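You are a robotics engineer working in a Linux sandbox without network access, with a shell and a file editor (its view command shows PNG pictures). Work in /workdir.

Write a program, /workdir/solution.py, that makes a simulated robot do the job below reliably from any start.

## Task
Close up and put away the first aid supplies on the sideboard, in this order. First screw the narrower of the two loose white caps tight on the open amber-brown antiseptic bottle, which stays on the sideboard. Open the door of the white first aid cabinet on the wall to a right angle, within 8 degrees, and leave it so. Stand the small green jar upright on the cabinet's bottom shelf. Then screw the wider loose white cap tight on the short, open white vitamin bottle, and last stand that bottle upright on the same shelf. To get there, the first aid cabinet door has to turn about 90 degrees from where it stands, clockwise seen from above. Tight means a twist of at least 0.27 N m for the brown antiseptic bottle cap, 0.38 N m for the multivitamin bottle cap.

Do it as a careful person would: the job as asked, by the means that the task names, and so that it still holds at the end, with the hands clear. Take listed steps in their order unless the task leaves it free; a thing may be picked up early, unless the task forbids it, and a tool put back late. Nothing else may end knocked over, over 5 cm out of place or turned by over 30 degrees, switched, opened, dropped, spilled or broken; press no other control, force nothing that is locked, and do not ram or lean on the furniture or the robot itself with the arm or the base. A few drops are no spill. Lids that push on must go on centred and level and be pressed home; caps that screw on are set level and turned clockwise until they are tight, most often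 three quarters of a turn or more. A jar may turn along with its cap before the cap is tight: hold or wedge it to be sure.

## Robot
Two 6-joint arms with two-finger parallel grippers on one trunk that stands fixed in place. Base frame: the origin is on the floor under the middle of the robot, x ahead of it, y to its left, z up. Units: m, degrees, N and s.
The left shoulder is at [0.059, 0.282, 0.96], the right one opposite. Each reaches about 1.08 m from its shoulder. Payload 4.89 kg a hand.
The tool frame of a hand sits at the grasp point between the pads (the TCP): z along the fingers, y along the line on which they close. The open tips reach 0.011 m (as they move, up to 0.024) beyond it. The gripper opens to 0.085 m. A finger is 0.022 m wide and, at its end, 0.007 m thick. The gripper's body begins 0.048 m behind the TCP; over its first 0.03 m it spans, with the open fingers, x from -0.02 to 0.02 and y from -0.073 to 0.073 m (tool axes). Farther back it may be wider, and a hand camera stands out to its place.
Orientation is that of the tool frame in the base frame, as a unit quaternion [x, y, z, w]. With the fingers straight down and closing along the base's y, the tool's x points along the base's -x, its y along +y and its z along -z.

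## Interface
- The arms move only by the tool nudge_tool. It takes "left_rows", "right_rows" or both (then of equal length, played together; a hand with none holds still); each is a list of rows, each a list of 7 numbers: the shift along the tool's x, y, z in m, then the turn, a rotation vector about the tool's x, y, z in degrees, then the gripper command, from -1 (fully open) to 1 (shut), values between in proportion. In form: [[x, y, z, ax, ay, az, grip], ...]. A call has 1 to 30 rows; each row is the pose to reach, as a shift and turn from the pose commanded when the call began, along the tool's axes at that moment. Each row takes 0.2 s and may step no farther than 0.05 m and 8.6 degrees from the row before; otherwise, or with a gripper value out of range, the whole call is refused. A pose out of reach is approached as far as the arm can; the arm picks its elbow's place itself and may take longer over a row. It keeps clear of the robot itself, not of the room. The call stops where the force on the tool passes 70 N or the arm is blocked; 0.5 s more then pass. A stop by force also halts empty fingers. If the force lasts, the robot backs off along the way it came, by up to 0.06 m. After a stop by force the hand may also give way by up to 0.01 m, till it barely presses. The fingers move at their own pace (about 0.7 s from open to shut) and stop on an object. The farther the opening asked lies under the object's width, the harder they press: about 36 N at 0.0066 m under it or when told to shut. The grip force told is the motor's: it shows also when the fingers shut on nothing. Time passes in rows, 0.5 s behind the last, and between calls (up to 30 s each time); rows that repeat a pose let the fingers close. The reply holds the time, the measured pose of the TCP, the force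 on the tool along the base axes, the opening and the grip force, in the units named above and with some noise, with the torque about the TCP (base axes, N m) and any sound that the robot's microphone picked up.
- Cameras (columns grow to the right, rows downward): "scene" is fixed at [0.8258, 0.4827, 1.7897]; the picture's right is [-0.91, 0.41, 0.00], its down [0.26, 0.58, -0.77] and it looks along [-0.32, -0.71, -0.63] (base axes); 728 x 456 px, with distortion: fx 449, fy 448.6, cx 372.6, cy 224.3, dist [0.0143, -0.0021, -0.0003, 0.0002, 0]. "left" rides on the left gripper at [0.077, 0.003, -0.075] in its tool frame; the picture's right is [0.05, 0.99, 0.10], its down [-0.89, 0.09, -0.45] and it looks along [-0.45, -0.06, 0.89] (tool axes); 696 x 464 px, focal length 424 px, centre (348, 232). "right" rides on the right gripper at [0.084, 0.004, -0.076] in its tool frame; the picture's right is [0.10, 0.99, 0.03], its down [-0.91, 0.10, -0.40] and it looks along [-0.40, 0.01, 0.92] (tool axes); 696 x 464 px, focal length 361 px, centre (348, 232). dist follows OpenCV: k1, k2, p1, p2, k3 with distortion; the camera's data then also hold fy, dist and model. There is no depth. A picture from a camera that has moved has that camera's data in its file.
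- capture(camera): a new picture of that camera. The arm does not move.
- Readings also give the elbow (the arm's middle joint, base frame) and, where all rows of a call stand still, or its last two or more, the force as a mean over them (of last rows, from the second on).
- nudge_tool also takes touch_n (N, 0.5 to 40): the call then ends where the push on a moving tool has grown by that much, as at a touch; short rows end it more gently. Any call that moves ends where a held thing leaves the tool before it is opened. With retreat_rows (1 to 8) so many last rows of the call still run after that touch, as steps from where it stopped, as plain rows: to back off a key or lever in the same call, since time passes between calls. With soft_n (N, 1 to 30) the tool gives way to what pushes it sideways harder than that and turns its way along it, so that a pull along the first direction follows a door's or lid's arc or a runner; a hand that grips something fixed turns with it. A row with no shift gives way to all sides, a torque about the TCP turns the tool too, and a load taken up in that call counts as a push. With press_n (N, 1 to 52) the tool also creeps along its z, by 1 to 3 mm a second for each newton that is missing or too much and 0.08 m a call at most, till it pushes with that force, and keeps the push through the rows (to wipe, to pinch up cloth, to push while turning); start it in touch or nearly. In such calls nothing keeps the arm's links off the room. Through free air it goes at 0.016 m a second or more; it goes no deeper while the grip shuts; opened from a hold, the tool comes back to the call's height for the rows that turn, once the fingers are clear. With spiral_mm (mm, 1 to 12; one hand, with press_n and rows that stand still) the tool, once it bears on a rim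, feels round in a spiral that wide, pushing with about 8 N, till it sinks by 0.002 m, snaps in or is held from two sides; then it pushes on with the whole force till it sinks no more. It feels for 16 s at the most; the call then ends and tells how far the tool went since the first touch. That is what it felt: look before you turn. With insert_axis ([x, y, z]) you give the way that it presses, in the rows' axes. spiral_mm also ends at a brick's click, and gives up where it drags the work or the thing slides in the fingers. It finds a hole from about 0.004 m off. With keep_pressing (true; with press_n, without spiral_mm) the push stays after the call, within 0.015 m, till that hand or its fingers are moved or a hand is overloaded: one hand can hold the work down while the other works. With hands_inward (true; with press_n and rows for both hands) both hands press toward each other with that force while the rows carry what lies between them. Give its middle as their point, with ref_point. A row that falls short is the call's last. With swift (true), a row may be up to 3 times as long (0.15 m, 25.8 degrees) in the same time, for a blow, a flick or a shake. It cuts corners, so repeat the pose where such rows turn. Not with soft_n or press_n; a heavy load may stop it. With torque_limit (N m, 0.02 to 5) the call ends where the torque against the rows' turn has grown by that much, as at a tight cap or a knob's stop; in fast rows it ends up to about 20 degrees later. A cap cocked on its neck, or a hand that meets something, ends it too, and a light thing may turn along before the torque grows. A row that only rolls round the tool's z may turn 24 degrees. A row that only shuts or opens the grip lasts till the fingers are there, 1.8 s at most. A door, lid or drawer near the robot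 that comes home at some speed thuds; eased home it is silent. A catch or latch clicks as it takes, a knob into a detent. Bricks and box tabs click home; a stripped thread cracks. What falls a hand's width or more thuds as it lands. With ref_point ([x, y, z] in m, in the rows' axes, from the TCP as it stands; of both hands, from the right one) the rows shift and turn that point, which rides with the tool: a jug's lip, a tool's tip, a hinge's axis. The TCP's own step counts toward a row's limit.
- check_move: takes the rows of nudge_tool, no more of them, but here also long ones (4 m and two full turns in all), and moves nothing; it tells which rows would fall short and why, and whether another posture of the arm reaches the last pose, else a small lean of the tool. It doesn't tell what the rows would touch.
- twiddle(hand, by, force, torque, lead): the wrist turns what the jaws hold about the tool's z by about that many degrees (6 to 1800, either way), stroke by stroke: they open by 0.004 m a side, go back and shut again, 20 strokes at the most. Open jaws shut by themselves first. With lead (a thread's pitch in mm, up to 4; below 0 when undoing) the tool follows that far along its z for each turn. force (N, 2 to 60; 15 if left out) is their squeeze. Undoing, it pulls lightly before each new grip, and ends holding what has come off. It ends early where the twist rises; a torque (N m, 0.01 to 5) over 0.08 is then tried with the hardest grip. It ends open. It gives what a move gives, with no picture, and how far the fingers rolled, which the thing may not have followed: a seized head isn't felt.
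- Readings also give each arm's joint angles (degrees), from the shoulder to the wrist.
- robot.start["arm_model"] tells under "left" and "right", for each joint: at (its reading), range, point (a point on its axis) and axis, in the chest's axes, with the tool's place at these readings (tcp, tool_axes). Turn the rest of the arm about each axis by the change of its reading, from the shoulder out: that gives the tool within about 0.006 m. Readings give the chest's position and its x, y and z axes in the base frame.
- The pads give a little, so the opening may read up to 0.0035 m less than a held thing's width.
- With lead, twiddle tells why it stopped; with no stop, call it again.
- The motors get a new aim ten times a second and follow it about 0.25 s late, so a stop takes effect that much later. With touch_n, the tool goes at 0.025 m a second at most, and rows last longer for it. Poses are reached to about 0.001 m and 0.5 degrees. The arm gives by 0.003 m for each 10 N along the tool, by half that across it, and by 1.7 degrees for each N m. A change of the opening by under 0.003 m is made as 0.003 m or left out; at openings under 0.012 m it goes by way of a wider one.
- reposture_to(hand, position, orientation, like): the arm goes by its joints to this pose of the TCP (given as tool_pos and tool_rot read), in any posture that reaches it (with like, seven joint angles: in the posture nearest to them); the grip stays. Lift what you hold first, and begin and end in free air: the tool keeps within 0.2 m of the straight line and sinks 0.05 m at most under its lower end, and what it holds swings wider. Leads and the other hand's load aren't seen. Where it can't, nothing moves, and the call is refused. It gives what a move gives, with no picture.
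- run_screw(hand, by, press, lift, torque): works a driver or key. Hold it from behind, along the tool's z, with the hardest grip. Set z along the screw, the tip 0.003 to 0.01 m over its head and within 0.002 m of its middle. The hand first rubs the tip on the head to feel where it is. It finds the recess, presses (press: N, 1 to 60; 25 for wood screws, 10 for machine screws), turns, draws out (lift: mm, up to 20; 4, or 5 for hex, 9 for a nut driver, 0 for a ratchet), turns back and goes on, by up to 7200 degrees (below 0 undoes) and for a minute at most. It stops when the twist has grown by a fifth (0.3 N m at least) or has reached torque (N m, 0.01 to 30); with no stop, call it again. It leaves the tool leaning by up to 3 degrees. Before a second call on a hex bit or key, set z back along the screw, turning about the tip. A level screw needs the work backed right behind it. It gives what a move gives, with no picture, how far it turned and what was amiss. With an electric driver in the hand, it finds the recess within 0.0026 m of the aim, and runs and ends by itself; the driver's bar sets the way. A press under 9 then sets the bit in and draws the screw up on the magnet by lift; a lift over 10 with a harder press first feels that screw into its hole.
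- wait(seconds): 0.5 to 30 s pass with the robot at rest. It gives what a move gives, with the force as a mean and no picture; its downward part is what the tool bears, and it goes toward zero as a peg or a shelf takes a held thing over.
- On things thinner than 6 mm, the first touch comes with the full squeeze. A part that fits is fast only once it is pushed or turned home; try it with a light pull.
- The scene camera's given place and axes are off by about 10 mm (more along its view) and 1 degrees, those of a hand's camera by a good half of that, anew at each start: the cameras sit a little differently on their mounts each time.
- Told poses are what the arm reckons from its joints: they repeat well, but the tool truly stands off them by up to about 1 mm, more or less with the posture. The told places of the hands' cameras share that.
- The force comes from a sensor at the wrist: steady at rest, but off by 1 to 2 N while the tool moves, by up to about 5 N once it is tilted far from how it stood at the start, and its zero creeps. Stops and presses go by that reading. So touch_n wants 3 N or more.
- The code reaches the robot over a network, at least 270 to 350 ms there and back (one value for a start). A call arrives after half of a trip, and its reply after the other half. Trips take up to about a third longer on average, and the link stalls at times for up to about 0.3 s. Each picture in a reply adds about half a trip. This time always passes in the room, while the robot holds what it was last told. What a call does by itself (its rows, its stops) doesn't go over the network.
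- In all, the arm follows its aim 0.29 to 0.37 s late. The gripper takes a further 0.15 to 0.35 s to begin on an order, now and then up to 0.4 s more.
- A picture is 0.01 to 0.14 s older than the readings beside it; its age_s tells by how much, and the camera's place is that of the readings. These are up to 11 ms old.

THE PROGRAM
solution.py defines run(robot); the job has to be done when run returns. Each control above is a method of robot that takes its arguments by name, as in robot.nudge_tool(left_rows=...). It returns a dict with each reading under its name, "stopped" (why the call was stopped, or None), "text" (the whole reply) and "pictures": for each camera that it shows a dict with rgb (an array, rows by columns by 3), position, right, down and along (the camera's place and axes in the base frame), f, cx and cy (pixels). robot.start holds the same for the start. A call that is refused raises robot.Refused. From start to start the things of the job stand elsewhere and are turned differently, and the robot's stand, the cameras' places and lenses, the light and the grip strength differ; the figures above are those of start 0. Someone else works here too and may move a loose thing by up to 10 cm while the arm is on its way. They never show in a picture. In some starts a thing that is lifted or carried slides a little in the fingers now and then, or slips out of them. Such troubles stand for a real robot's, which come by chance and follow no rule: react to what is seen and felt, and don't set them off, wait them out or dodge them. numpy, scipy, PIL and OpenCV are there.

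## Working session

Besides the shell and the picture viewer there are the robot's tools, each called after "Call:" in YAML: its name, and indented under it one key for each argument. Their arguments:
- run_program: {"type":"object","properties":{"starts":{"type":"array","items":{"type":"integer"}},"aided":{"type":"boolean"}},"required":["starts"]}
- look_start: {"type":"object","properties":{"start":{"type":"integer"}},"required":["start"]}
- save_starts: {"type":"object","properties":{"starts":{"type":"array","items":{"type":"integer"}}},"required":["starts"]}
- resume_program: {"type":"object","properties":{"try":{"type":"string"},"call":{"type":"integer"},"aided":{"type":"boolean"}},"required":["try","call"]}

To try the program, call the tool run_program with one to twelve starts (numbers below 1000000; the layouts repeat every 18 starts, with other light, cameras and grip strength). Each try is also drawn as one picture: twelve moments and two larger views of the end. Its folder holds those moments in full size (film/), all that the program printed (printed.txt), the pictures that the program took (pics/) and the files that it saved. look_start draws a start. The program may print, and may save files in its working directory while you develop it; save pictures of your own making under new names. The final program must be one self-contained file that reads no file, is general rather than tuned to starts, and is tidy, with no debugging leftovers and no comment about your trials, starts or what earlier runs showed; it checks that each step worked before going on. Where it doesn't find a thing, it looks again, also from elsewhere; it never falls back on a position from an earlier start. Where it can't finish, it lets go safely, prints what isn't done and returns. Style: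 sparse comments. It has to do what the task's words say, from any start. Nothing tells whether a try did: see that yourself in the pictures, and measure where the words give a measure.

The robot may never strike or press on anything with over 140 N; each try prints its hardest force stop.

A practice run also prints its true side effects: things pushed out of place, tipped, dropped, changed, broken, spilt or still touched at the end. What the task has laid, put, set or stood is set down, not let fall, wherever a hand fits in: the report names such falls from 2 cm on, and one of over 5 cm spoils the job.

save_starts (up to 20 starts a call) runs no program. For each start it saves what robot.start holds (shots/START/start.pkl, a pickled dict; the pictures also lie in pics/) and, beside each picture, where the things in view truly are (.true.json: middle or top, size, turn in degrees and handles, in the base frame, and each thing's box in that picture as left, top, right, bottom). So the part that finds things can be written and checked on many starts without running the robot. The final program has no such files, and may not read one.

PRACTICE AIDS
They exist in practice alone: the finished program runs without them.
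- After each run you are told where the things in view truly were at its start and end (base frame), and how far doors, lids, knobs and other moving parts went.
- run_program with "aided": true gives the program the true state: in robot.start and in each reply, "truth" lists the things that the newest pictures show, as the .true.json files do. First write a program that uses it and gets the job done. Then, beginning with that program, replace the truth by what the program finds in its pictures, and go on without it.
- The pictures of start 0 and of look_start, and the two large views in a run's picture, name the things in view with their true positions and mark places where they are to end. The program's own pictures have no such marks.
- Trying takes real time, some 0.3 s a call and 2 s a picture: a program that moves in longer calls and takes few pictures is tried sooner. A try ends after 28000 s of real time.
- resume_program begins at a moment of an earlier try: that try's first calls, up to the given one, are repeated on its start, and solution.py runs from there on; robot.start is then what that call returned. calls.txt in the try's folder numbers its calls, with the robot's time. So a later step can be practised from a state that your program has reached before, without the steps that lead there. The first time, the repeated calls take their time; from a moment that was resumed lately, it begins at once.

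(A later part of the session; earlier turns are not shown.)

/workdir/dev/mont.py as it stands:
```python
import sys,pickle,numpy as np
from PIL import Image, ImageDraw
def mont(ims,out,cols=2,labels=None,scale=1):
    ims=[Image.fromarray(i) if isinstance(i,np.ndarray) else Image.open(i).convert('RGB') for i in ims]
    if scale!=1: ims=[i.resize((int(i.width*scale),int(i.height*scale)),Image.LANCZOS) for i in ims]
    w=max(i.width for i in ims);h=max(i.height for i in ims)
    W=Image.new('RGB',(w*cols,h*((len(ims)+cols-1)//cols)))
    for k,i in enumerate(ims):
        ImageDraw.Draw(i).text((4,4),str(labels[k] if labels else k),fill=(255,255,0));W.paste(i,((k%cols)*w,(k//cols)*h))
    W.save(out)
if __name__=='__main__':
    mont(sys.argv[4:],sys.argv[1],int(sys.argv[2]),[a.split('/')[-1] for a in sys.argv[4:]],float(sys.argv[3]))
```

```bash
cd /workdir && ls runs/071_start732 | head -50 && cat runs/071_start732/printed.txt | tail -20 && ls runs/071_start732/pics | tail -40 | tr '\n' ' ' && wc -l src/*.py
```

```text
calls.txt
film
film.png
k0.pkl
k1.pkl
k2.pkl
k3.pkl
k4.pkl
k5.pkl
k6.pkl
k7.pkl
k8.pkl
k9.pkl
log.txt
pics
printed.txt
rec.pkl
shots.pkl
solution.py
t101.pkl
# 98 nudge_tool {'stopped': 'stopped in row 8 (right hand): the held thing left the tool'}
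TROUBLE # 101 stopped in row 8 (right hand): the held thing left the tool; the commanded pose is now the measured one
DONE 9 cpu 140
118_right.json 118_right.png 124_right.json 124_right.png 139_right.json 139_right.png 142_left.json 142_left.png 145_left.json 145_left.png 148_left.json 148_left.png 150_left.json 150_left.png 155_right.json 155_right.png 157_right.json 157_right.png 160_right.json 160_right.png 162_right.json 162_right.png 165_right.json 165_right.png 178_right.json 178_right.png 184_left.json 184_left.png 194_right.json 194_right.png 199_right.json 199_right.png 206_right.json 206_right.png 232_right.json 232_right.png 244_right.json 244_right.png 246_right.json 246_right.png    533 src/p1_geometry.py
   313 src/p2_pictures.py
   181 src/p3_things.py
   474 src/p4_plans.py
   247 src/p5_motion.py
   434 src/p6_job.py
  2182 total
```

```bash
cd /workdir && cat src/p6*.py
```

```text
# ---------------------------------------------------------------- the job

# Where each camera looks from, at what, and where the top of its picture points.
TABLE_LOOKS = {"left": (((-0.45, 0.75, 0.45), (-0.25, 0.65, 0), (-1, 0, 0)),
                        ((-0.36, 0.55, 0.42), (-0.2, 0.35, 0), (-0.5, 1, 0)),
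                        ((-0.55, 0.35, 0.45), (-0.22, 0.33, 0), (-1, 0, 0)),
                        ((-0.38, 0.3, 0.42), (-0.12, 0.33, 0), (-1, -0.5, 0))),
               "right": (((-0.33, -0.1, 0.4), (-0.2, 0.15, 0), (-0.4, -1, 0)),
                         ((-0.38, 0.15, 0.45), (-0.26, 0.16, 0), (-1, 0, 0)),
                         ((-0.4, 0.45, 0.45), (-0.26, 0.48, 0), (-1, 0.5, 0)),
                         ((-0.6, 0.15, 0.38), (-0.2, 0.25, 0), (-1, 0, 0)))}
DOOR_LOOKS = {"left": ((-0.72, 0.45, 0.5), (-0.15, 0.2, 0.53), -LEFT),
              "right": ((-0.72, 0.0, 0.5), (-0.15, 0.2, 0.53), -LEFT)}
OPEN_DOOR_LOOK = ((-0.75, -0.05, 0.5), (-0.25, 0.33, 0.5), -LEFT)
SHELF_LOOK = ((-0.5, 0.2, 0.44), (-0.08, 0.25, 0.37), -LEFT)

SQUEEZE, ON_RIM, ATTEMPTS = 0.013, 0.004, 5


class Job(Driver):
    def __init__(self, robot):
        super().__init__(robot)
        self.turned, self.tight, self.shelved = {BROWN_THREAD: 0, VITAMIN_THREAD: 0}, set(), {}
        self.tours, self.dropped = 0, set()
        self.trail = []  # earlier places of the antiseptic bottle, each with the turn that restores it

    def steps(self):
        return [("finding the supplies", self.survey),
                ("capping the antiseptic bottle", lambda: self.cap(BROWN_THREAD)),
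                ("leaving the antiseptic bottle in its place", self.put_back),
                ("getting the jar within reach", lambda: self.plan(Planner.staging, JAR, VITAMIN_THREAD.closed)),
                ("opening the cabinet", self.open_door),
                ("finding room on the shelf", self.check_shelf),
                ("putting the green jar away", lambda: self.shelve(JAR, VITAMIN_THREAD.closed)),
                ("capping the vitamin bottle", lambda: self.cap(VITAMIN_THREAD)),
                ("putting the vitamin bottle away", lambda: self.shelve(VITAMIN_THREAD.closed)),
                ("checking that the door still stands open", self.open_door)]

    def attempt(self, step):
        for count in range(ATTEMPTS):
            try:
                if count and self.room.hinge is not None:
                    self.recover()
                return step()
            except (Trouble, self.robot.Refused) as trouble:
                NOTE("trouble", self, trouble)
                if count == ATTEMPTS - 1:
                    raise

    # Looking

    def tour(self, with_door=False):
        """Pictures of the sideboard and the door; later tours take them from other places."""
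        table, door, stray = [], [], 0.04 * (self.tours > 0)
        self.tours += 1
        for arm in self.arms:
            self.park(self.other(arm))
            table += [self.look(arm, eye + RANDOM.normal(size=3) * (stray, stray, 0), *aim)
                      for eye, *aim in TABLE_LOOKS[arm.name]]
            door += [self.look(arm, *DOOR_LOOKS[arm.name])] if with_door else []
        return list(filter(None, table)), list(filter(None, door))

    def survey(self):
        if self.arms[0].rest is None:
            self.move_frame(find_sideboard(self.views))
        for arm in self.arms:
            arm.rest = resting_joints(arm, self.other(arm), self.room)
        table, door = self.tour(with_door=True)
        corrections, points = calibrate(self.views[:2] + table + door)
        self.views = table + door
        self.mounts = {name: mount @ corrections[name] for name, mount in self.mounts.items()}
        self.move_frame(refine_sideboard([self.place(view) for view in self.views], points))
        self.woods = wood_tones(table)
        self.room = replace(self.room, hinge=find_cabinet(door))
        self.views = door
        if self.find_things(table):
            self.recover()

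    def find_things(self, views):
        """Map the sideboard anew. Gives the states of the things that lie on their side, None for upturned caps."""
        views = [self.place(view).mask(*self.room.door_balls()) for view in views]
        things = {JAR: find_thing(views, JAR)}
        for thread in self.turned:
            things |= find_bottle(views, thread, thread in self.tight)
        things = {shape: foot for shape, foot in things.items() if shape not in self.shelved}
        doubtful = [shape for shape, foot in things.items() if foot is None or shape in self.dropped]
        fallen = {shape: state for shape in doubtful if (state := find_fallen(views, shape)) is not None}
        things = {shape: foot for shape, foot in things.items() if foot is not None}
        upturned = {cap: None for cap in CAPS if cap in things and is_upturned(views, cap, things[cap])}
        room = replace(self.room, things=things, lying={})
        for shape, state in fallen.items():
            room = room.with_thing(shape, state[:3], state[3])
        clutter = distance_field(map_clutter(views, room.posts))
        self.room = replace(room, things=room.things | self.shelved, clutter=clutter)
        NOTE("things", self)
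        NOTE("fallen", list((upturned | fallen).values()))
        return upturned | fallen

    def clear_hands(self):
        for arm in sorted(self.arms, key=lambda arm: -arm.pose[2, 3]):
            if arm.pose[2, 3] < 0.18:
                with suppress(Trouble):
                    self.back_off(arm, shifted(arm.aim, vector(0, 0, np.linspace(0, 0.2 - arm.pose[2, 3], 12))), 0.025)
        for arm in self.arms * 2:
            with suppress(NoWay):
                self.park(arm)

    def recover(self):
        """Look again, and right whatever has fallen over, one move at a time."""
        for _ in range(ATTEMPTS):
            self.clear_hands()
            self.check_door()
            fallen = self.find_things(self.tour()[0])
            if not fallen:
                return
            self.dropped.update(fallen)
            moves = self.plan(Planner.righting, *fallen.popitem())
            with suppress(Trouble):
                self.transfer(*moves)
        raise Trouble("something that has fallen over cannot be stood up")

    def look_with_either(self, look, name):
        for arm in self.arms[::-1]:
            self.park(self.other(arm))
            if view := self.look(arm, *look):
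                return view
        raise Trouble(f"the {name} cannot be seen")

    def sight(self, view, shape, foot, stance=np.eye(4)):
        """Where a picture shows a thing that ought to be at this place."""
        ray = unit(foot + shape.height / 2 * UP - view.eye)
        pose, agreement = fit_thing([view], shape, shifted(stance, foot), rise=0.0032 * (abs(ray[2]) < 0.3))
        NOTE("sight", self, view, shape, pose, agreement, foot)
        _, rival = fit_thing([view], shape, shifted(stance, foot), span=0.024)
        error = (pose[:3, 3] - stance[:3, 3] - foot) * (1, 1, 0)
        if agreement < max(0.42, rival - 0.08) or is_gone(view, shape, foot + error, stance):
            raise Trouble(f"the {shape.name} is not where it should be")
        # A level view tells distance poorly, so small shifts along it are not believed.
        along, doubt = unit(ray * (1, 1, 0)), 0.004 * ramp(abs(ray[2]), 0.6, 0.2)
        return foot + error - along * np.clip(error @ along, -doubt, doubt)

    # Handling

    def holds(self, arm, radius):
        return 1.62 * radius < arm.width < 2 * radius + 0.004

    def clasp(self, arm, radius, name):
        self.set_opening(arm, 2 * radius - SQUEEZE)
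        if not self.holds(arm, radius):
            NOTE("clasp", arm.width, 2 * radius)
            raise Trouble(f"the {arm.name} hand has missed the {name}")

    @contextmanager
    def hand_at(self, hand, state):
        """Move in from the standoff; let go and draw back afterwards, whatever happens."""
        arm = hand.arm
        try:
            self.line(arm, hand.pose(state, STANDOFF - 0.02), hand.pose(state))
            yield state
        finally:
            self.set_opening(arm, hand.opening)
            away = np.linalg.inv(hand.pose(state)) @ hand.pose(state, np.linspace(0, STANDOFF, 8))
            self.back_off(arm, arm.aim @ away)

    def reach(self, move, foot=None):
        arm, shape = move.grip.arm, move.grip.shape
        self.travel(arm, move.grip.joints(move.start, STANDOFF), move.grip.opening)
        view = self.capture(arm, close_up=True)
        expected = self.room.where(shape) if foot is None else foot
        foot = self.sight(view, shape, expected, move.grip.stance_in(move.start))
        for other, place in self.room.things.items():
            if other is not shape and is_gone(view, other, place):
                raise Trouble(f"the {other.name} has been moved")
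        return self.hand_at(move.grip, np.append(foot, move.start[3]))

    @contextmanager
    def carrying(self, grip, legs):
        """Grip a thing and carry it, checking the grip as it rises. After trouble it is brought back."""
        arm, shape = grip.arm, grip.shape
        space = Planner(self.arms, self.room).carrying(grip)
        parts = [paced(arm, *leg, pace=0.6) for leg in legs]
        self.clasp(arm, grip.radius, shape.name)
        width = arm.width
        try:
            NOTE("held", self, grip)
            for rows, (_, to_joints) in zip(parts, legs):
                if len(rows):
                    self.follow(arm, rows, space if to_joints is np.asarray else None)
                if abs(arm.width - width) > 0.003:
                    raise Trouble(f"the {shape.name} has slipped")
            NOTE("held", self, grip)
            yield
            if not self.holds(arm, grip.radius):
                raise Trouble(f"the {shape.name} has slipped out")
        except (Trouble, self.robot.Refused):
            NOTE("held", self, grip)
            self.dropped.add(shape)
            self.read(self.robot.wait(seconds=0.5))
            if self.holds(arm, grip.radius):
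                self.bring_back(space, np.vstack(parts), 0.04 if abs(arm.width - width) > 0.003 else 0.02)
            raise

    def bring_back(self, space, rows, lift):
        """Retrace a carry, keeping that far over its start, and lower the thing till it stands."""
        arm = space.arm
        start = arm.forward(rows[0])
        rows = rows[np.linalg.norm(rows - arm.joints, axis=1).argmin()::-1]
        poses = arm.forward(rows)
        lacking = start[2, 3] + lift - poses[:, 2, 3]
        higher = arm.inverse(shifted(poses, vector(0, 0, lacking)), posture_of(rows[-1]))
        rows = np.where((lacking[:, None] > 0) & np.isfinite(higher[lacking > 0]).all(), higher, rows)
        with suppress(Trouble, self.robot.Refused):
            if self.line(arm, arm.forward(rows[0]), touch_n=10):
                return
            self.follow(arm, rows, space)
        if arm.width > arm.opening + 0.002:
            self.creep(arm, shifted(arm.aim, (start[2, 3] - 0.007 - arm.aim[2, 3]) * UP), touch_n=4)

    def set_down(self, move, state):
        grip, arm, shape, legs = move.arrival or move.grip, move.grip.arm, move.grip.shape, move.legs(state)
        into_cabinet, tracked = move.goal[2] > 0, shape.name == BROWN.name
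        if into_cabinet:
            legs[-1][0].pop()
        try:
            with self.carrying(grip, legs):
                if into_cabinet and self.creep(arm, grip.pose(move.path[-1]), touch_n=5):
                    raise Trouble(f"the {shape.name} has met the cabinet")
                if not self.creep(arm, grip.pose(raised(move.goal, -0.009)), touch_n=4):
                    raise Trouble(f"the {shape.name} finds no footing")
        finally:
            now = grip.state(arm.pose, move.goal)
            foot = vector(*now[:2], move.goal[2])
            if tracked:
                self.trail = [earlier + (0, 0, 0, state[3] - now[3]) for earlier in self.trail + [state * (1, 1, 0, 0)]]
            if (now[:3] > self.room.hinge + (DOOR_THICKNESS, -DOOR_WIDTH, -0.01)).all():
                self.shelved[shape] = foot
        NOTE("lower", ((now - move.goal) * 1000)[:3].round(1))
        self.room = grip.placed(self.room, np.append(foot, now[3]))
        return now

    def transfer(self, move):
        grip = move.arrival or move.grip
        self.park(self.other(grip.arm))
        with self.reach(move) as state:
            state = self.set_down(move, state)
        view = self.capture(grip.arm, close_up=True)
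        foot = self.sight(view, grip.shape, self.room.where(grip.shape), grip.stance_in(state))
        self.room = grip.placed(self.room, np.append(foot, state[3]))

    def plan(self, step, *details):
        """The moves of a step, after making the shifts that prepare it."""
        plan = first(step(Planner(self.arms, self.room), *details) for _ in range(3))
        NOTE("plan", plan)
        if plan is None:
            raise Trouble("no free way was found")
        for move in plan[0]:
            self.transfer(move)
        return plan[1]

    # Capping

    def cap(self, thread):
        if thread in self.tight:
            return
        bring, *fetches, turn = self.plan(Planner.capping, thread)
        holder, bottle = bring.grip.arm, bring.grip.shape
        self.park(self.other(holder))
        with self.reach(bring) as state:
            if bring.path:
                state = self.set_down(bring, state)
                self.set_opening(holder, bring.grip.opening)
            self.clasp(holder, bottle.radius, bottle.name)
            self.room = self.room.with_thing(bottle, bring.grip.state(holder.pose, state)[:3] * (1, 1, 0))
            for fetch in fetches:
                with self.reach(fetch) as lying:
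                    self.seat(thread, fetch, lying)
            neck = self.room.where(thread.closed) + thread.level(self.turned[thread]) * UP
            with self.reach(turn, neck) as seated:
                self.screw(thread, turn, seated[:2])
            self.tight.add(thread)
            if thread is BROWN_THREAD and bring.path:
                self.park(self.other(holder))
                self.set_down(bring.undone(thread.closed), state)

    def seat(self, thread, move, state):
        """Carry a cap over its bottle, see how both stand, and feel it down onto the neck."""
        grip, arm = move.grip, move.grip.arm
        with self.carrying(grip, move.legs(state)):
            view = self.capture(arm, close_up=True)
            foot = self.room.where(thread.bottle)
            bottle, agreement = fit_thing([view], thread.bottle, make_pose(place=foot))
            NOTE("sight", self, view, thread.bottle, bottle, agreement, foot)
            held = arm.pose @ np.linalg.inv(grip.local)
            cap, certainty = fit_thing([view], thread.cap, held, (0.0024, 0.001, 0.0016))
            NOTE("sight", self, view, thread.cap, cap, certainty, held[:3, 3])

            def over_neck(trust):
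                """The bottle is where the other hand has it or, with full trust, where the picture shows it."""
                x, y, _ = foot + trust * (bottle[:3, 3] - foot) + certainty * (held - cap)[:3, 3]
                return grip.pose(np.array([x, y, thread.bottle.height + 0.008, move.goal[3]]))

            def proud():
                return grip.state(arm.pose, move.goal)[2] - thread.seat

            self.line(arm, over_neck(ramp(agreement, 0.25, 0.55)))
            for press, next_trust in ((4, 0), (4, 1), (4, 0.5), (8, 0.5)):
                touched = self.creep(arm, shifted(arm.aim, -(proud() + 0.008) * UP), touch_n=4)
                NOTE("touch", ((grip.state(arm.pose, move.goal)[:3] - foot - thread.seat * UP) * 1000).round(1))
                if proud() > ON_RIM:
                    self.play(arm, [arm.aim] * 3, press_n=press, spiral_mm=7, insert_axis=(-arm.aim[2, :3]).tolist())
                    NOTE("spiral", ((grip.state(arm.pose, move.goal)[:3] - foot - thread.seat * UP) * 1000).round(1))
                if proud() < ON_RIM or self.line(arm, shifted(arm.aim, 0.004 * UP), over_neck(next_trust), touch_n=8):
                    break
            if proud() > ON_RIM or not touched:
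                raise Trouble(f"the {thread.cap.name} does not go onto the neck")
            foot = grip.state(arm.pose, move.goal)[:3] * (1, 1, 0)
        self.room = self.room.without(thread.bottle, thread.cap).with_thing(thread.closed, foot)
        self.turned[thread] = 0

    def screw(self, thread, move, axis):
        """Turn a cap stroke by stroke till it is tight. One that binds early is backed off first."""
        grip, arm = move.grip, move.grip.arm
        helix, sweep = np.array([0, 0, -PITCH / (2 * np.pi), -1]), move.start[3] - move.goal[3]
        for _ in range(int(8 * np.pi / sweep)):
            start = np.array([*axis, thread.level(self.turned[thread]), move.start[3]])
            stroke = start + np.outer(np.arange(0, sweep + DEG, 5 * DEG), helix)
            self.regrip(grip, stroke, 0)
            idle = arm.torque[2]
            binds = self.play(arm, grip.pose(stroke[1:]), torque_limit=0.2) or arm.torque[2] - idle > 0.2
            now = grip.state(arm.pose, stroke.mean(0))
            self.turned[thread] += start[3] - now[3]
            if binds and self.turned[thread] < 120 * DEG:
                NOTE("cocked", round(self.turned[thread] / DEG), (arm.torque[2] - idle).round(2))
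                self.follow(arm, paced(arm, [now, start], grip.joints))
                self.regrip(grip, stroke, -1)
                self.play(arm, grip.pose(stroke[::-1]), torque_limit=1)
                self.turned[thread] = 0
            elif binds and self.tighten(arm, now[:3], idle + 2 * thread.twist):
                NOTE("tight", round(self.turned[thread] / DEG), now[2].round(4), (arm.torque[2] - idle).round(2))
                return
            # The sideways pull at the end of a stroke points towards the true axis.
            pull = arm.force
            self.set_opening(arm, grip.opening)
            axis = axis + np.clip(0.0003 * (pull - arm.force)[:2], -0.003, 0.003)
            NOTE("pull", (pull - arm.force).round(1), axis.round(4))
        raise Trouble(f"the {thread.cap.name} does not get tight")

    def regrip(self, grip, stroke, end):
        self.set_opening(grip.arm, grip.opening)
        self.follow(grip.arm, paced(grip.arm, [grip.state(grip.arm.pose, stroke.mean(0)), stroke[end]], grip.joints))
        self.clasp(grip.arm, grip.shape.radius, grip.shape.name)

    def tighten(self, arm, centre, torque):
        for _ in range(10):
            if arm.torque[2] <= torque:
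                self.play(arm, [yaw_pose(-2 * DEG, centre) @ shifted(arm.aim, -centre)])
        return arm.torque[2] > torque

    def put_back(self):
        """Return the antiseptic bottle to its place and heading, by way of earlier places if need be."""
        bottle = BROWN_THREAD.closed
        for _ in range(3):
            if not self.trail or (np.linalg.norm(self.room.where(bottle) - self.trail[0][:3]) < 0.03
                                  and abs(wrapped(self.trail[0][3])) < 15 * DEG):
                return
            self.transfer(*self.plan(Planner.returning, bottle, self.trail))
        raise Trouble(f"the {bottle.name} is not back in its place")

    # The cabinet

    def check_door(self):
        if self.room.door:
            view = self.look_with_either(OPEN_DOOR_LOOK if self.room.door > 45 * DEG else DOOR_LOOKS["right"], "door")
            self.room = replace(self.room, door=find_door_angle(view, self.room.hinge, self.room.door))
            NOTE("angle", (self.room.door / DEG).round(1), view.eye.round(2))

    def open_door(self):
        for _ in range(5):
            self.check_door()
            if abs(self.room.door - DOOR_TARGET) < 4 * DEG:
                return
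            swing = Planner(self.arms, self.room).opening(DOOR_TARGET)
            if swing is None:
                raise Trouble("no hand can swing the door")
            NOTE("swing", swing[0].arm.name, swing[0].posture, swing[0].pushes, (swing[1][[0, -1]] / DEG).round().tolist())
            self.swing_door(*swing)
        raise Trouble("the door does not stay at a right angle")

    def swing_door(self, swing, states):
        """Move the door in stretches, and grip the knob anew where strain has built up."""
        arm, shares = swing.arm, eased(3 * len(states) + 4) * (len(states) - 1)
        rows = np.column_stack([np.interp(shares, range(len(states)), column) for column in states.T])
        poses = swing.pose(rows)
        self.park(self.other(arm))
        self.travel(arm, swing.joints(states[0], STANDOFF), swing.opening)
        with self.hand_at(swing, states[0]):
            try:
                arm.anchored, idle = True, arm.force
                for part in np.array_split(poses, max(len(poses) // 15, 1)):
                    if not swing.pushes:
                        self.clasp(arm, KNOB_RADIUS, "knob")
                    self.play(arm, part)
                    if np.linalg.norm(arm.force - idle) > 15:
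                        self.set_opening(arm, swing.opening)
            finally:
                arm.anchored = False
                reached = np.linalg.norm(poses[:, :3, 3] - arm.pose[:3, 3], axis=1).argmin()
                self.room = replace(self.room, door=rows[reached, 0])

    def check_shelf(self):
        view = self.look_with_either(SHELF_LOOK, "shelf")
        self.room = replace(self.room, shelf_boxes=shelf_contents(view, self.room.hinge))
        NOTE("shelf", view.eye.round(2), [(round(low[1], 3), round(top[1], 3)) for low, top in self.room.shelf_boxes])

    def shelve(self, shape, later=None):
        if shape in self.shelved:
            view = self.look_with_either(SHELF_LOOK, "shelf")
            self.shelved[shape] = self.sight(view, shape, self.shelved.pop(shape))
        else:
            self.transfer(*self.plan(Planner.shelving, shape, later))


def run(robot):
    job = Job(robot)
    steps = job.steps()
    try:
        while steps:
            job.attempt(steps[0][1])
            steps.pop(0)
        print("Both bottles are capped, the cabinet stands open and the supplies are on its bottom shelf.")
    except (Trouble, robot.Refused) as trouble:
        print(f"Stopped: {trouble}. Not done: {', '.join(name for name, _ in steps)}.")
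```

```bash
cd /workdir && cat runs/071_start732/log.txt | sed -n 1,200p | cut -c1-220 | tail -60; sed -n 90,126p runs/071_start732/calls.txt | cut -c1-200
```

```text
touch [ 0.8 -0.1 0. ]
sight #46 narrow cap agr 0.86 wood 0.00 off [ 0.4 -0.1 0. ] err [nan nan nan] None
pull [ 0.1 -0.3 -0. ] [-0.3301 0.31 ]
pull [-0.2 0.1 0.4] [-0.3302 0.3101]
pull [ 0.3 -0.2 0.4] [-0.3301 0.31 ]
tight 451 0.1193 0.55
held # 67 0.0441
held # 69 0.0441
lower [-0.4 -1. 9.9]
kept k1 call 72 t 256
kept k2 call 72 t 256
plan r(-1, 1) p21+ y80>6 [-0.09 0.24] d0.23
kept k3 call 72 t 256
swing left (1, 1) False [[0.0, -7.0], [91.0, 49.0]]
angle 91.1 [-0.75 -0.04 0.5 ]
kept k4 call 88 t 335
shelf [-0.5 0.2 0.44] [(np.float64(-0.112), np.float64(-0.072)), (np.float64(-0.068), np.float64(-0.054)), (np.float64(-0.044), np.float64(-0.002))]
kept k5 call 90 t 340
plan r(-1, 1) p21+ y80>6 [-0.09 0.24] d0.23
sight #95 green jar agr 0.77 wood 0.02 off [-1.3 -3.1 0. ] err [nan nan nan] None
held # 97 0.0426
# 98 nudge_tool {'stopped': 'stopped in row 8 (right hand): the held thing left the tool'}
held # 98 0.0293
TROUBLE # 101 stopped in row 8 (right hand): the held thing left the tool; the commanded pose is now the measured one
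kept t101 call 101 t 381
angle 91.1 [-0.75 -0.04 0.5 ]
things [('gree', [-342, 367, 0]), ('anti', [-170, 437, 0]), ('vita', [-377, 401, 0]), ('wide', [-309, 161, 0])]
fallen []
plan r(1, 1) p37- y130>0 [-0.09 0.16] d0.32
sight #130 green jar agr 0.46 wood 0.00 off [-1.2 -1.7 1.2] err [nan nan nan] None
held # 132 0.0414
held # 135 0.0414
lower [ 0.1 -0.4 -1.2]
sight #142 green jar agr 0.51 wood 0.00 off [ 5.5 -2.2 -2.6] err [nan nan nan] None
kept k6 call 142 t 553
plan l(-1, 1) p8+ y-40>-40 [-0.33 0.28] d0.13 | r(1, 1) p90- y-180>-180 [-0.33 0.28] d0.12 | r(1, 1) p90- y20>-100 [-0.33 0.28] d0.00
sight #147 vitamin bottle agr 0.87 wood 0.00 off [-2.3 2. 0. ] err [nan nan nan] None
held # 149 0.049
held # 151 0.0483
lower [ 0.5 -0.1 -0.7]
sight #156 wide cap agr 0.79 wood 0.00 off [-1.1 -0.1 0. ] err [nan nan nan] None
held # 158 0.0437
held # 160 0.0437
sight #161 vitamin bottle agr 0.61 wood 0.83 off [ 1.3 -1.7 0. ] err [nan nan nan] None
sight #161 wide cap agr 0.69 wood 0.83 off [-0.8 0.1 -0.9] err [nan nan nan] None
touch [ 1.8 -1.7 0.3]
sight #168 wide cap agr 0.63 wood 0.00 off [0.4 0.2 0. ] err [nan nan nan] None
pull [-0.8 -0.9 -0.1] [-0.3275 0.2782]
pull [-0. 0.1 0.9] [-0.3275 0.2783]
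tight 270 0.0824 1.06
kept k7 call 186 t 703
plan r(1, 1) p28- y-10>0 [-0.09 0.25] d0.24
sight #191 vitamin bottle agr 0.77 wood 0.00 off [-2.3 0.9 -0.1] err [nan nan nan] None
held # 193 0.0483
held # 195 0.0483
lower [-0.2 -0.5 -1.8]
sight #202 vitamin bottle agr 0.68 wood 0.00 off [-0.7 0.1 -1.6] err [nan nan nan] None
kept k8 call 202 t 768
angle 91.3 [-0.75 -0.04 0.5 ]
kept k9 call 204 t 775
90 340.6 s capture
91 357.5 s nudge_tool
92 362.0 s nudge_tool
93 363.7 s reposture_to
94 367.0 s nudge_tool
95 367.4 s capture
96 371.1 s nudge_tool
97 373.0 s nudge_tool
98 375.3 s nudge_tool
99 376.7 s wait
100 378.6 s nudge_tool
101 381.2 s nudge_tool
102 383.5 s nudge_tool
103 386.6 s nudge_tool
104 388.5 s reposture_to
105 392.7 s nudge_tool
106 396.7 s nudge_tool
107 402.2 s nudge_tool
108 402.5 s capture
109 408.1 s nudge_tool
110 413.8 s nudge_tool
111 414.1 s capture
112 418.2 s nudge_tool
113 418.5 s capture
114 426.2 s nudge_tool
115 432.7 s nudge_tool
116 433.0 s capture
117 439.9 s nudge_tool
118 440.2 s capture
119 445.2 s nudge_tool
120 449.8 s nudge_tool
121 456.2 s nudge_tool
122 456.5 s capture
123 461.5 s nudge_tool
124 461.9 s capture
125 465.6 s nudge_tool
126 466.1 s capture
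```

View /workdir/runs/071_start732/film.png

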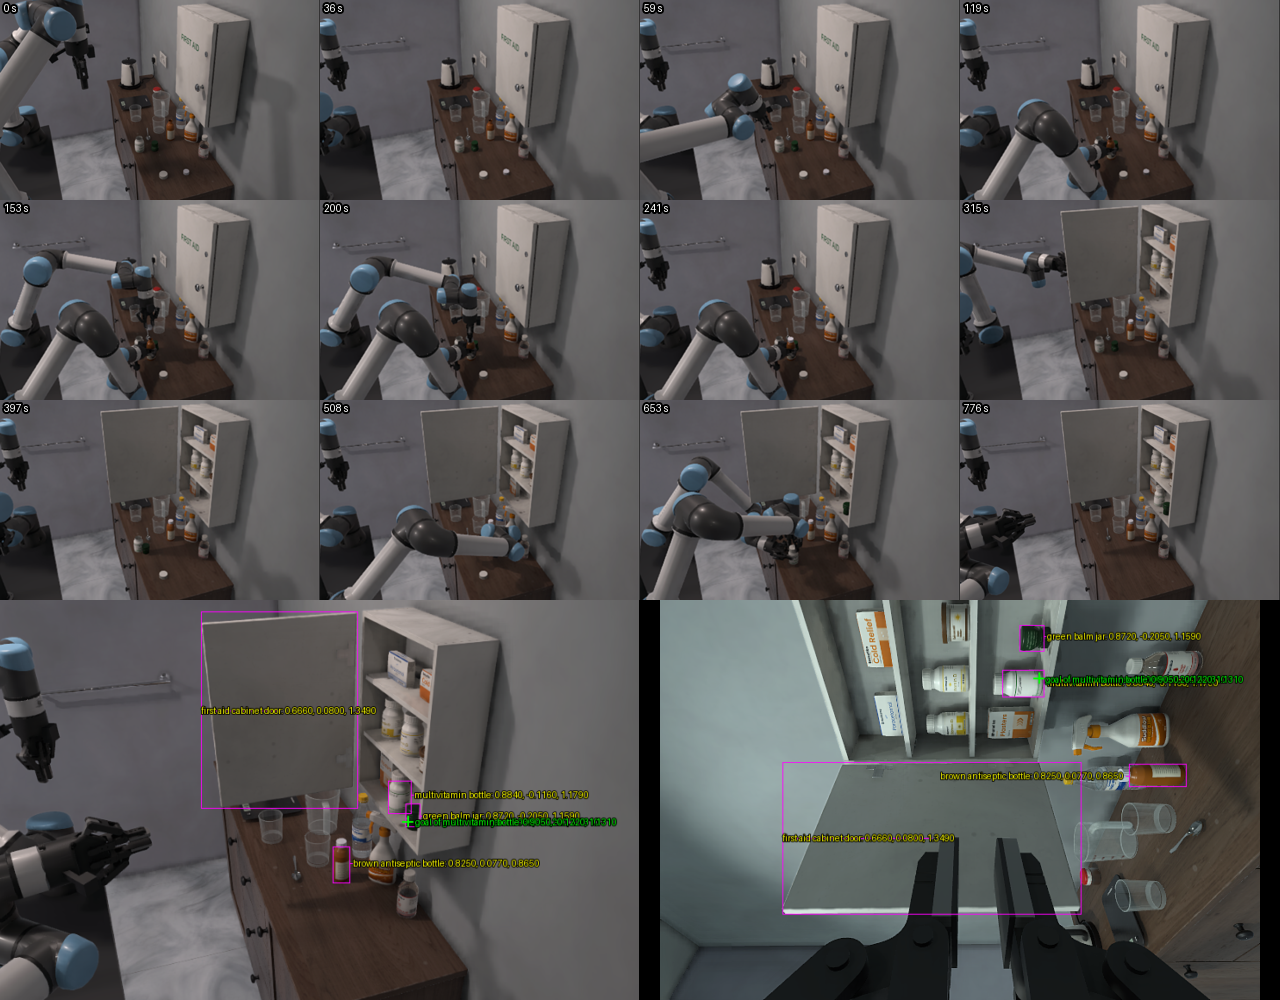

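```bash
cd /workdir && ls runs/071_start732/pics | grep png | tr '\n' ' '; cat dev/lib.py | head -120
```

```text
000_left.png 000_right.png 000_scene.png 004_left.png 006_left.png 009_left.png 011_left.png 014_left.png 019_right.png 022_right.png 025_right.png 028_right.png 031_right.png 034_right.png 048_left.png 056_left.png 064_left.png 116_right.png 118_right.png 124_right.png 139_right.png 142_left.png 145_left.png 148_left.png 150_left.png 155_right.png 157_right.png 160_right.png 162_right.png 165_right.png 178_right.png 184_left.png 194_right.png 199_right.png 206_right.png 232_right.png 244_right.png 246_right.png import sys,pickle,json,time,glob,os
sys.path.insert(0,'/workdir/dev')
from mont import mont
for _f in sorted(glob.glob('/workdir/src/p*.py')): exec(compile(open(_f).read(),_f,'exec'))
np.set_printoptions(precision=4,suppress=True,linewidth=200)
def start(s): return pickle.load(open(f'/workdir/shots/{s}/start.pkl','rb'))
HINGE=np.array([-.147,.429,.322])
def true_frame(s):
    "pose of robot base in room frame"
    T={t['name']:t for t in json.load(open(f'/workdir/shots/{s%18}/pics/000_scene.true.json'))['things']}
    d=T['first aid cabinet door'];v=np.array(d['handles'][0])-d['pivot'];yaw=np.arctan2(v[1],v[0])+94.65*DEG
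    W=yaw_pose(yaw,[*d['pivot'][:2],T['green balm jar']['foot_top_z'][0]])@make_pose(place=-HINGE*[1,1,0])
    return np.linalg.inv(W),T
def arms_for(F):
    A=[Arm('left',[.06,.42,.96]),Arm('right',[.06,-.42,.96])]
    for a in A: a.base=F@a.base_on_robot
    return A
NAMES={'brown antiseptic bottle':BROWN,'multivitamin bottle':VITAMIN,'green balm jar':JAR,'brown antiseptic bottle cap':NARROW_CAP,'multivitamin bottle cap':WIDE_CAP}
def survey_file(s): return f'/workdir/runs/{"012" if s==6 or s>8 else "010"}_start{s}/shots.pkl'
class Stub:
    def __init__(s,st): s.start=st
def load(f,cls=None):
    st,shots=pickle.load(open(f,'rb'))[:2];d=(cls or Driver)(Stub(st));d.move_frame(find_sideboard(d.views));d.truth={}
    for p in shots:
        d.read(p['read']);d.views.append(d.as_view(d.arms[p['cam']=='right'],p));d.truth.update(p['truth'])
    d.shots=shots
    return d
def exact_frame(d):
    T=d.truth;x=T['first aid cabinet door'];v=np.array(x['handles'][0])-x['pivot'];yaw=np.arctan2(v[1],v[0])+(94.65+x['now'])*DEG
    return np.linalg.inv(yaw_pose(yaw,[*x['pivot'][:2],T['brown antiseptic bottle']['foot_top_z'][0]])@make_pose(place=-HINGE*[1,1,0]))
def survey(s,cls=None):
    d=load(survey_file(s),cls);m,R=pickle.load(open(f'/tmp/cal{s}.pkl','rb'));d.mounts=m;d.move_frame(d.room.robot@np.linalg.inv(R));d.views=d.views[2:]
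    d.woods=wood_tones(d.views);[d.place(v) for v in d.views]
    d.true={NAMES[n]:apply(R,np.array(t['centre']))*[1,1,0] for n,t in d.truth.items() if n in NAMES}
    return d
def crop(v,pts,size=380,pad=14,gain=1.5,dots=True):
    px=v.project(pts);c=(px.min(0)+px.max(0))/2;h=np.ptp(px,axis=0).max()/2+pad;k=size/2/h
    M=np.array([[k,0,size/2-k*c[0]],[0,k,size/2-k*c[1]]]);im=cv2.warpAffine(np.clip(v.rgb*float(gain),0,255).astype(np.uint8),M,(size,size),flags=cv2.INTER_CUBIC)
    if dots:
        for p in px: cv2.circle(im,tuple(np.rint((M[:,:2]@p+M[:,2])*4).astype(int).tolist()),3,(255,0,255),-1,cv2.LINE_AA,2)
    return im
def feet(s): F=pickle.load(open(f'/tmp/feet{s}.pkl','rb'));return {sh:F[sh.name] for sh in NAMES.values()}
def scene(s):
    F,T=true_frame(s);A=arms_for(F);things,f=pickle.load(open(f'/workdir/dev/maps/map{s}.pkl','rb'))
    f=np.unpackbits(f)[:np.prod(FIELD_CELLS)].reshape(FIELD_CELLS).astype(bool);f[:,:58]=0;f[:45,:160,4:]=0
    room=Room(F,HINGE,0.,distance_field(f),{sh:things[sh.name] for sh in NAMES.values()},{},(((.05,-.115,0),(.13,-.035,.12)),))
    for a,b in (A,A[::-1]): a.rest=resting_joints(a,b,Room(F))
    return A,room
def gs(g): 
    z=g.local[:3,2];return f"{g.arm.name[0]}{g.posture} p{round(np.arcsin(-z[2])/DEG)}{'+' if g.local[1,1]<0 else '-'}"
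def ms(m): return 'NONE' if m is None else f"{gs(m.grip)} y{round(m.start[3]/DEG)}>{round(m.goal[3]/DEG)} {m.goal[:2].round(2)} d{np.linalg.norm((m.goal-m.start)[:2]):.2f} n{len(m.path)} z{max([p[2] for p in m.path]+[0]):.2f}"
exec(open('/workdir/dev/h.py').read().replace('def ms(','def ms2(').replace('def ps(','def ps2('))
def revive(path):
    j=Job.__new__(Job);j.arms=arms_for(np.eye(4));j.views=[];j.more=restore(j,'/workdir/runs/'+path);return j
def shots_of(j,run):
    out={}
    for p in pickle.load(open(f'/workdir/runs/{run}/shots.pkl','rb'))[1]:
        j.read(p['read']);v=j.as_view(j.arms[p['cam']=='right'],p,'shape' in p or 'held' in p);v.p=p;v.tool=j.arms[p['cam']=='right'].pose;out[p['n']]=v
        v.true={n:apply(j.room.robot,np.array([*p['truth'][k]['centre'][:2],p['truth'][k]['foot_top_z'][0]])) for n,k in TRUE.items() if k in p['truth']}
    return out
def why(sp,q):
    if not np.isfinite(q).all(): return 'ik'
    own=tool_balls(sp.width);c,r=sp.arm.balls(q,own if sp.load is None else np.vstack([own,sp.load]));R=sp.room
    G={f'box{i}':box_distance(c,*b) for i,b in enumerate(R.boxes)};G.update(loose=R.loose_distance(c),trunk=R.trunk_distance(c)-.01,door=R.door_distance(c,R.door))
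    if sp.other is not None: G['other']=(cdist(c,sp.other[0])-sp.other[1]).min(1)-GUARD
    k=min(G,key=lambda k:(G[k]-r).min());return f'{k}/b{(G[k]-r).argmin()}:{(G[k]-r).min()*1e3:.0f}'
def pic_view(j,run,name):
    "view from a final run's saved picture; only the hand is masked"
    p=json.load(open(f'/workdir/runs/{run}/pics/{name}.json'));p['rgb']=cv2.imread(f'/workdir/runs/{run}/pics/{name}.png')[...,::-1].copy();cam=name.split('_')[1]
    v=View(cam,p,None);tool=v.told@np.linalg.inv(j.lenses[cam]);b=tool_balls(NARROW);v.robot_balls=(apply(tool,b[:,:3]),b[:,3]);return j.place(v)
```

```bash
cd /workdir && cat src/p3*.py
```

```text
# ---------------------------------------------------------------- things on the sideboard

def wood_tones(views):
    """The tones of the sideboard's top in each camera."""
    spots, tones = grid(np.arange(-0.4, 0, 0.01), np.arange(0.02, 0.6, 0.01), [0]), {}
    for view in views:
        pixels = view.project(spots)
        tones.setdefault(view.camera, []).extend(sample(view.tones, pixels[view.sees(pixels)]))
    return {camera: np.median(seen, 0) for camera, seen in tones.items()}


def outline_of(shape, pose, view):
    """The view, with points and outward normals of the outline that a round thing has in it."""
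    eye = apply(np.linalg.inv(pose), view.eye)
    radii, heights = np.array(shape.outline).T
    outward, upward = np.r_[0, np.diff(heights), 0], np.r_[-1, -np.diff(radii), 1]
    points, tangents = [], []
    for k, (radius, height) in enumerate(shape.outline):
        ring = circle(radius, height, 48)
        around = unit(ring * (1, 1, 0))
        below, above = (np.sum((outward[j] * around + upward[j] * UP) * (eye - ring), 1) > 0 for j in (k, k + 1))
        if shape.mouth_shows and eye[2] > height == heights[-1]:
            below = ~above
        points.append(ring[below != above])
        tangents.append(np.cross(UP, around[below != above]) * np.where(above, 1, -1)[below != above, None])
        if k and abs(share := (radius - upward[k] / outward[k] * (eye[2] - height)) / np.hypot(*eye[:2])) < 1:
            for side in (-1, 1):
                turn = yaw_pose(np.arctan2(eye[1], eye[0]) + side * np.arccos(share))
                low, high = apply(turn, vector(radii[k - 1:k + 1], 0, heights[k - 1:k + 1]))
                points.append(np.linspace(low, high, int(np.linalg.norm(high - low) / 0.002) + 2)[1:-1])
                tangents.append(np.broadcast_to(side * (high - low), points[-1].shape))
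    points, tangents = np.vstack(points), np.vstack(tangents)
    sight = unit(eye - points)
    way = points[:, None] + np.arange(0.003, 0.07, 0.003)[:, None] * sight[:, None]
    shown = (np.hypot(way[..., 0], way[..., 1]) > shape.radius_at(way[..., 2]) - 0.0003).all(1)
    return view, apply(pose, points[shown]), unit(np.cross(tangents, sight))[shown] @ pose[:3, :3].T


def colour_score(views, shape, feet, stance=np.eye(4)):
    """For each place: how well the thing's colour fills its body there, and ends around it."""
    levels = np.linspace(shape.coloured_from + 0.004, 0.8 * shape.height, 3)
    body = np.vstack([circle(0.7 * shape.radius_at(z), z, 6) for z in levels])
    air = np.vstack([circle(shape.radius_at(z) + 0.012, z, 8) for z in (0, shape.height)]
                    + [circle(0.005, shape.height + 0.03, 4)])
    shares = []
    for points in (apply(stance, body), apply(stance, air)):
        total, count = 0, 0.2 * len(points)
        for view in views:
            pixels = view.project(feet[:, None] + points)
            seen = view.sees(pixels)
            total = total + (sample(view.colours[shape.colour], pixels) * seen).sum(1)
            count = count + seen.sum(1)
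        shares.append(total / count)
    return shares[0], 1 - shares[1]


def fit_thing(views, shape, pose, spreads=None, span=0.008, rise=0.0):
    """Pose of a thing near a guess, shifted along its level axes or as told, and how well its outline fits."""
    spreads = spreads or np.where(np.abs(pose[2, :3]) < 0.5, span, rise)
    outlines = [outline_of(shape, pose, view) for view in views]

    def score(tries):
        return sum(edge_score(view, points + (tries @ pose[:3, :3].T)[:, None], normals).sum(1)
                   for view, points, normals in outlines)

    pose = pose @ make_pose(place=scan(score, np.zeros(3), (spreads, 0.0008)))
    axes = pose[:3, :3].T[np.flatnonzero(spreads)]
    for _ in range(2):
        amounts, agreement = fit_edges([outline_of(shape, pose, view) for view in views], lambda _: axes)
        pose = shifted(pose, amounts @ axes)
    return pose, agreement


def likely_places(views, shape, stances, count, near=None):
    """The places, on the sideboard or close round a given one, where the colours suit a thing best."""
    if near is None:
        feet = grid(np.arange(-TABLE_DEPTH, -shape.radius, 0.006), np.arange(0, 0.85, 0.006), [0])
    else:
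        feet = near + grid(*[(-0.004, 0, 0.004)] * 2, [0])
    filled, ended = np.stack([colour_score(views, shape, feet, stance) for stance in stances], 1)
    score, places = (filled ** 2 * ended * (filled > 0.4)).max(0), []
    while len(places) < count and score.max() > 0.05:
        places.append(feet[score.argmax()])
        score[np.linalg.norm(feet - places[-1], axis=1) < 0.016] = 0
    return places


def best_match(views, shape, guesses):
    """How far the best of these poses exceeds the least believable fit, and that pose refined."""
    found = []
    for guess in guesses:
        pose, agreement = fit_thing(views, shape, guess)
        (filled,), (ended,) = colour_score(views, shape, np.zeros((1, 3)), pose)
        found.append((agreement * ramp(filled, 0.25, 0.6) * ramp(ended, 0.1, 0.4), pose))
        DEBUG.append((agreement, filled, ended, pose[:3, 3]))
    quality, pose = max(found, key=lambda match: match[0], default=(0, None))
    return quality - {"white": 0.6, "pale": 0.52}.get(shape.colour, 0.4), pose


def find_thing(views, shape, near=None):
    """Foot of a thing that stands upright on the sideboard or close to a place; None if not seen."""
    places = likely_places(views, shape, [np.eye(4)], 12, near)
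    excess, pose = best_match(views, shape, [make_pose(place=place) for place in places])
    return pose[:3, 3] if excess > 0 else None


def top_rings(views, cap, pose, shares):
    """The brightness round rings on a cap's top, in each view that shows them."""
    rings = apply(pose, np.array([circle(share * cap.radius, cap.height, 24) for share in shares]))
    facing = [view for view in views if unit(view.eye - pose[:3, 3]) @ pose[:3, 2] > 0.3]
    return [sample(view.tones[..., 0], view.project(rings)) for view in facing if view.sees(view.project(rings)).all()]


def is_upturned(views, cap, foot):
    """Whether a bright rim shows round a darker inside."""
    seen = top_rings(views, cap, make_pose(place=foot), (0.65, 0.85, 0.92, 1))
    return np.median([np.median(rings[1:].max(0) - rings[0]) for rings in seen] or 0) > 0.18


def shading(views, cap, pose):
    """How unevenly a lying cap's top is lit in this pose: little, unless it is really the open end."""
    return np.median([rings.std() for rings in top_rings(views, cap, pose, (0.2, 0.4, 0.55, 0.7))] or 0.11)


def find_fallen(views, shape):
    """Place and heading of a thing if it lies on its side; else None."""
    upright = [make_pose(place=place) for place in likely_places(views, shape, [np.eye(4)], 12)]
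    stances = yaw_pose(np.arange(0, 360, 10) * DEG) @ shape.fallen
    dimmed = replace(shape, colour="pale") if shape in CAPS else shape  # a lying cap shows its dark inside
    lying = [shifted(stance, place) for place in likely_places(views, dimmed, stances[:18:3], 6) for stance in stances]
    excess, pose = best_match(views, shape, upright + lying)
    if pose is None or pose[2, 2] > 0.5:
        return None
    middle = pose @ np.linalg.inv(shape.fallen)
    excess, pose = best_match(views, shape, middle @ yaw_pose(np.arange(-6, 7, 2) * DEG) @ shape.fallen)
    middle = pose @ np.linalg.inv(shape.fallen)
    if shape in CAPS:
        middle = min(middle, middle @ yaw_pose(np.pi), key=lambda way: shading(views, shape, way @ shape.fallen))
    return np.array([*middle[:2, 3], 0, np.arctan2(middle[1, 0], middle[0, 0])]) if excess > 0 else None


def find_bottle(views, thread, tight):
    """Feet of a bottle and its cap, or of the two as one where the cap sits on the neck."""
    cap = None if tight else find_thing(views, thread.cap)
    bottle = find_thing(views, thread.closed if cap is None else thread.bottle)
    necks = [bottle + thread.level(turned) * UP for turned in (0, 4, 8) if cap is None and bottle is not None]
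    seated = tight or any(find_thing(views, thread.cap, neck) is not None for neck in necks)
    return {thread.closed: bottle} if seated else {thread.bottle: bottle, thread.cap: cap}


def is_gone(view, shape, foot, stance=np.eye(4)):
    """Whether bare wood shows where a thing ought to be."""
    return colour_score([view], replace(shape, colour="wood", coloured_from=0), foot[None], stance)[0][0] > 0.68


def map_clutter(views, known):
    """Which cells over the sideboard may hold something other than the known posts."""
    xs, ys, heights = (corner + CELL * np.arange(count) for corner, count in zip(FIELD_CORNER, FIELD_CELLS))
    ground, votes = vector(xs[:, None], ys, 0), np.zeros(FIELD_CELLS, np.float32)
    for view in views:
        bare = cv2.morphologyEx(view.colours["wood"] * view.unmasked, cv2.MORPH_OPEN, np.ones((5, 5)))
        _, patches, sizes, _ = cv2.connectedComponentsWithStats(np.uint8(bare > 0.3))
        bare *= sizes[patches, cv2.CC_STAT_AREA] > 3000
        votes += np.dstack([sample(bare, view.project(ground + height * UP)) for height in heights])
    doubtful = votes < 0.8
    gap = np.minimum.reduce([post_distance(ground, foot, radius, 1) for foot, radius, _ in known], initial=1)
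    covered = (ndimage.binary_fill_holes(doubtful[:, :, 0] | doubtful[:, :, 1]) & (gap > 0.008)
               & (box_distance(ground, (0.006 - TABLE_DEPTH, 0.006, -1), (-0.006, 9, 1)) < 0))
    solid = ndimage.binary_opening(covered, iterations=3)
    aside = ndimage.distance_transform_edt(~solid) * CELL
    tops = np.logical_and.accumulate(doubtful, 2).sum(2) * CELL * solid
    tops = np.minimum(ndimage.maximum_filter(tops, 13), TALLEST_CLUTTER)
    overhang = np.interp(heights, (0, 0.1, 0.15), (0.002, 0.01, 0.025))
    filled = doubtful & (heights <= tops[..., None]) & (aside[..., None] <= overhang)
    filled[:, :, :3] |= (covered & (gap > 0.02))[..., None]
    return filled


DEBUG = []
```

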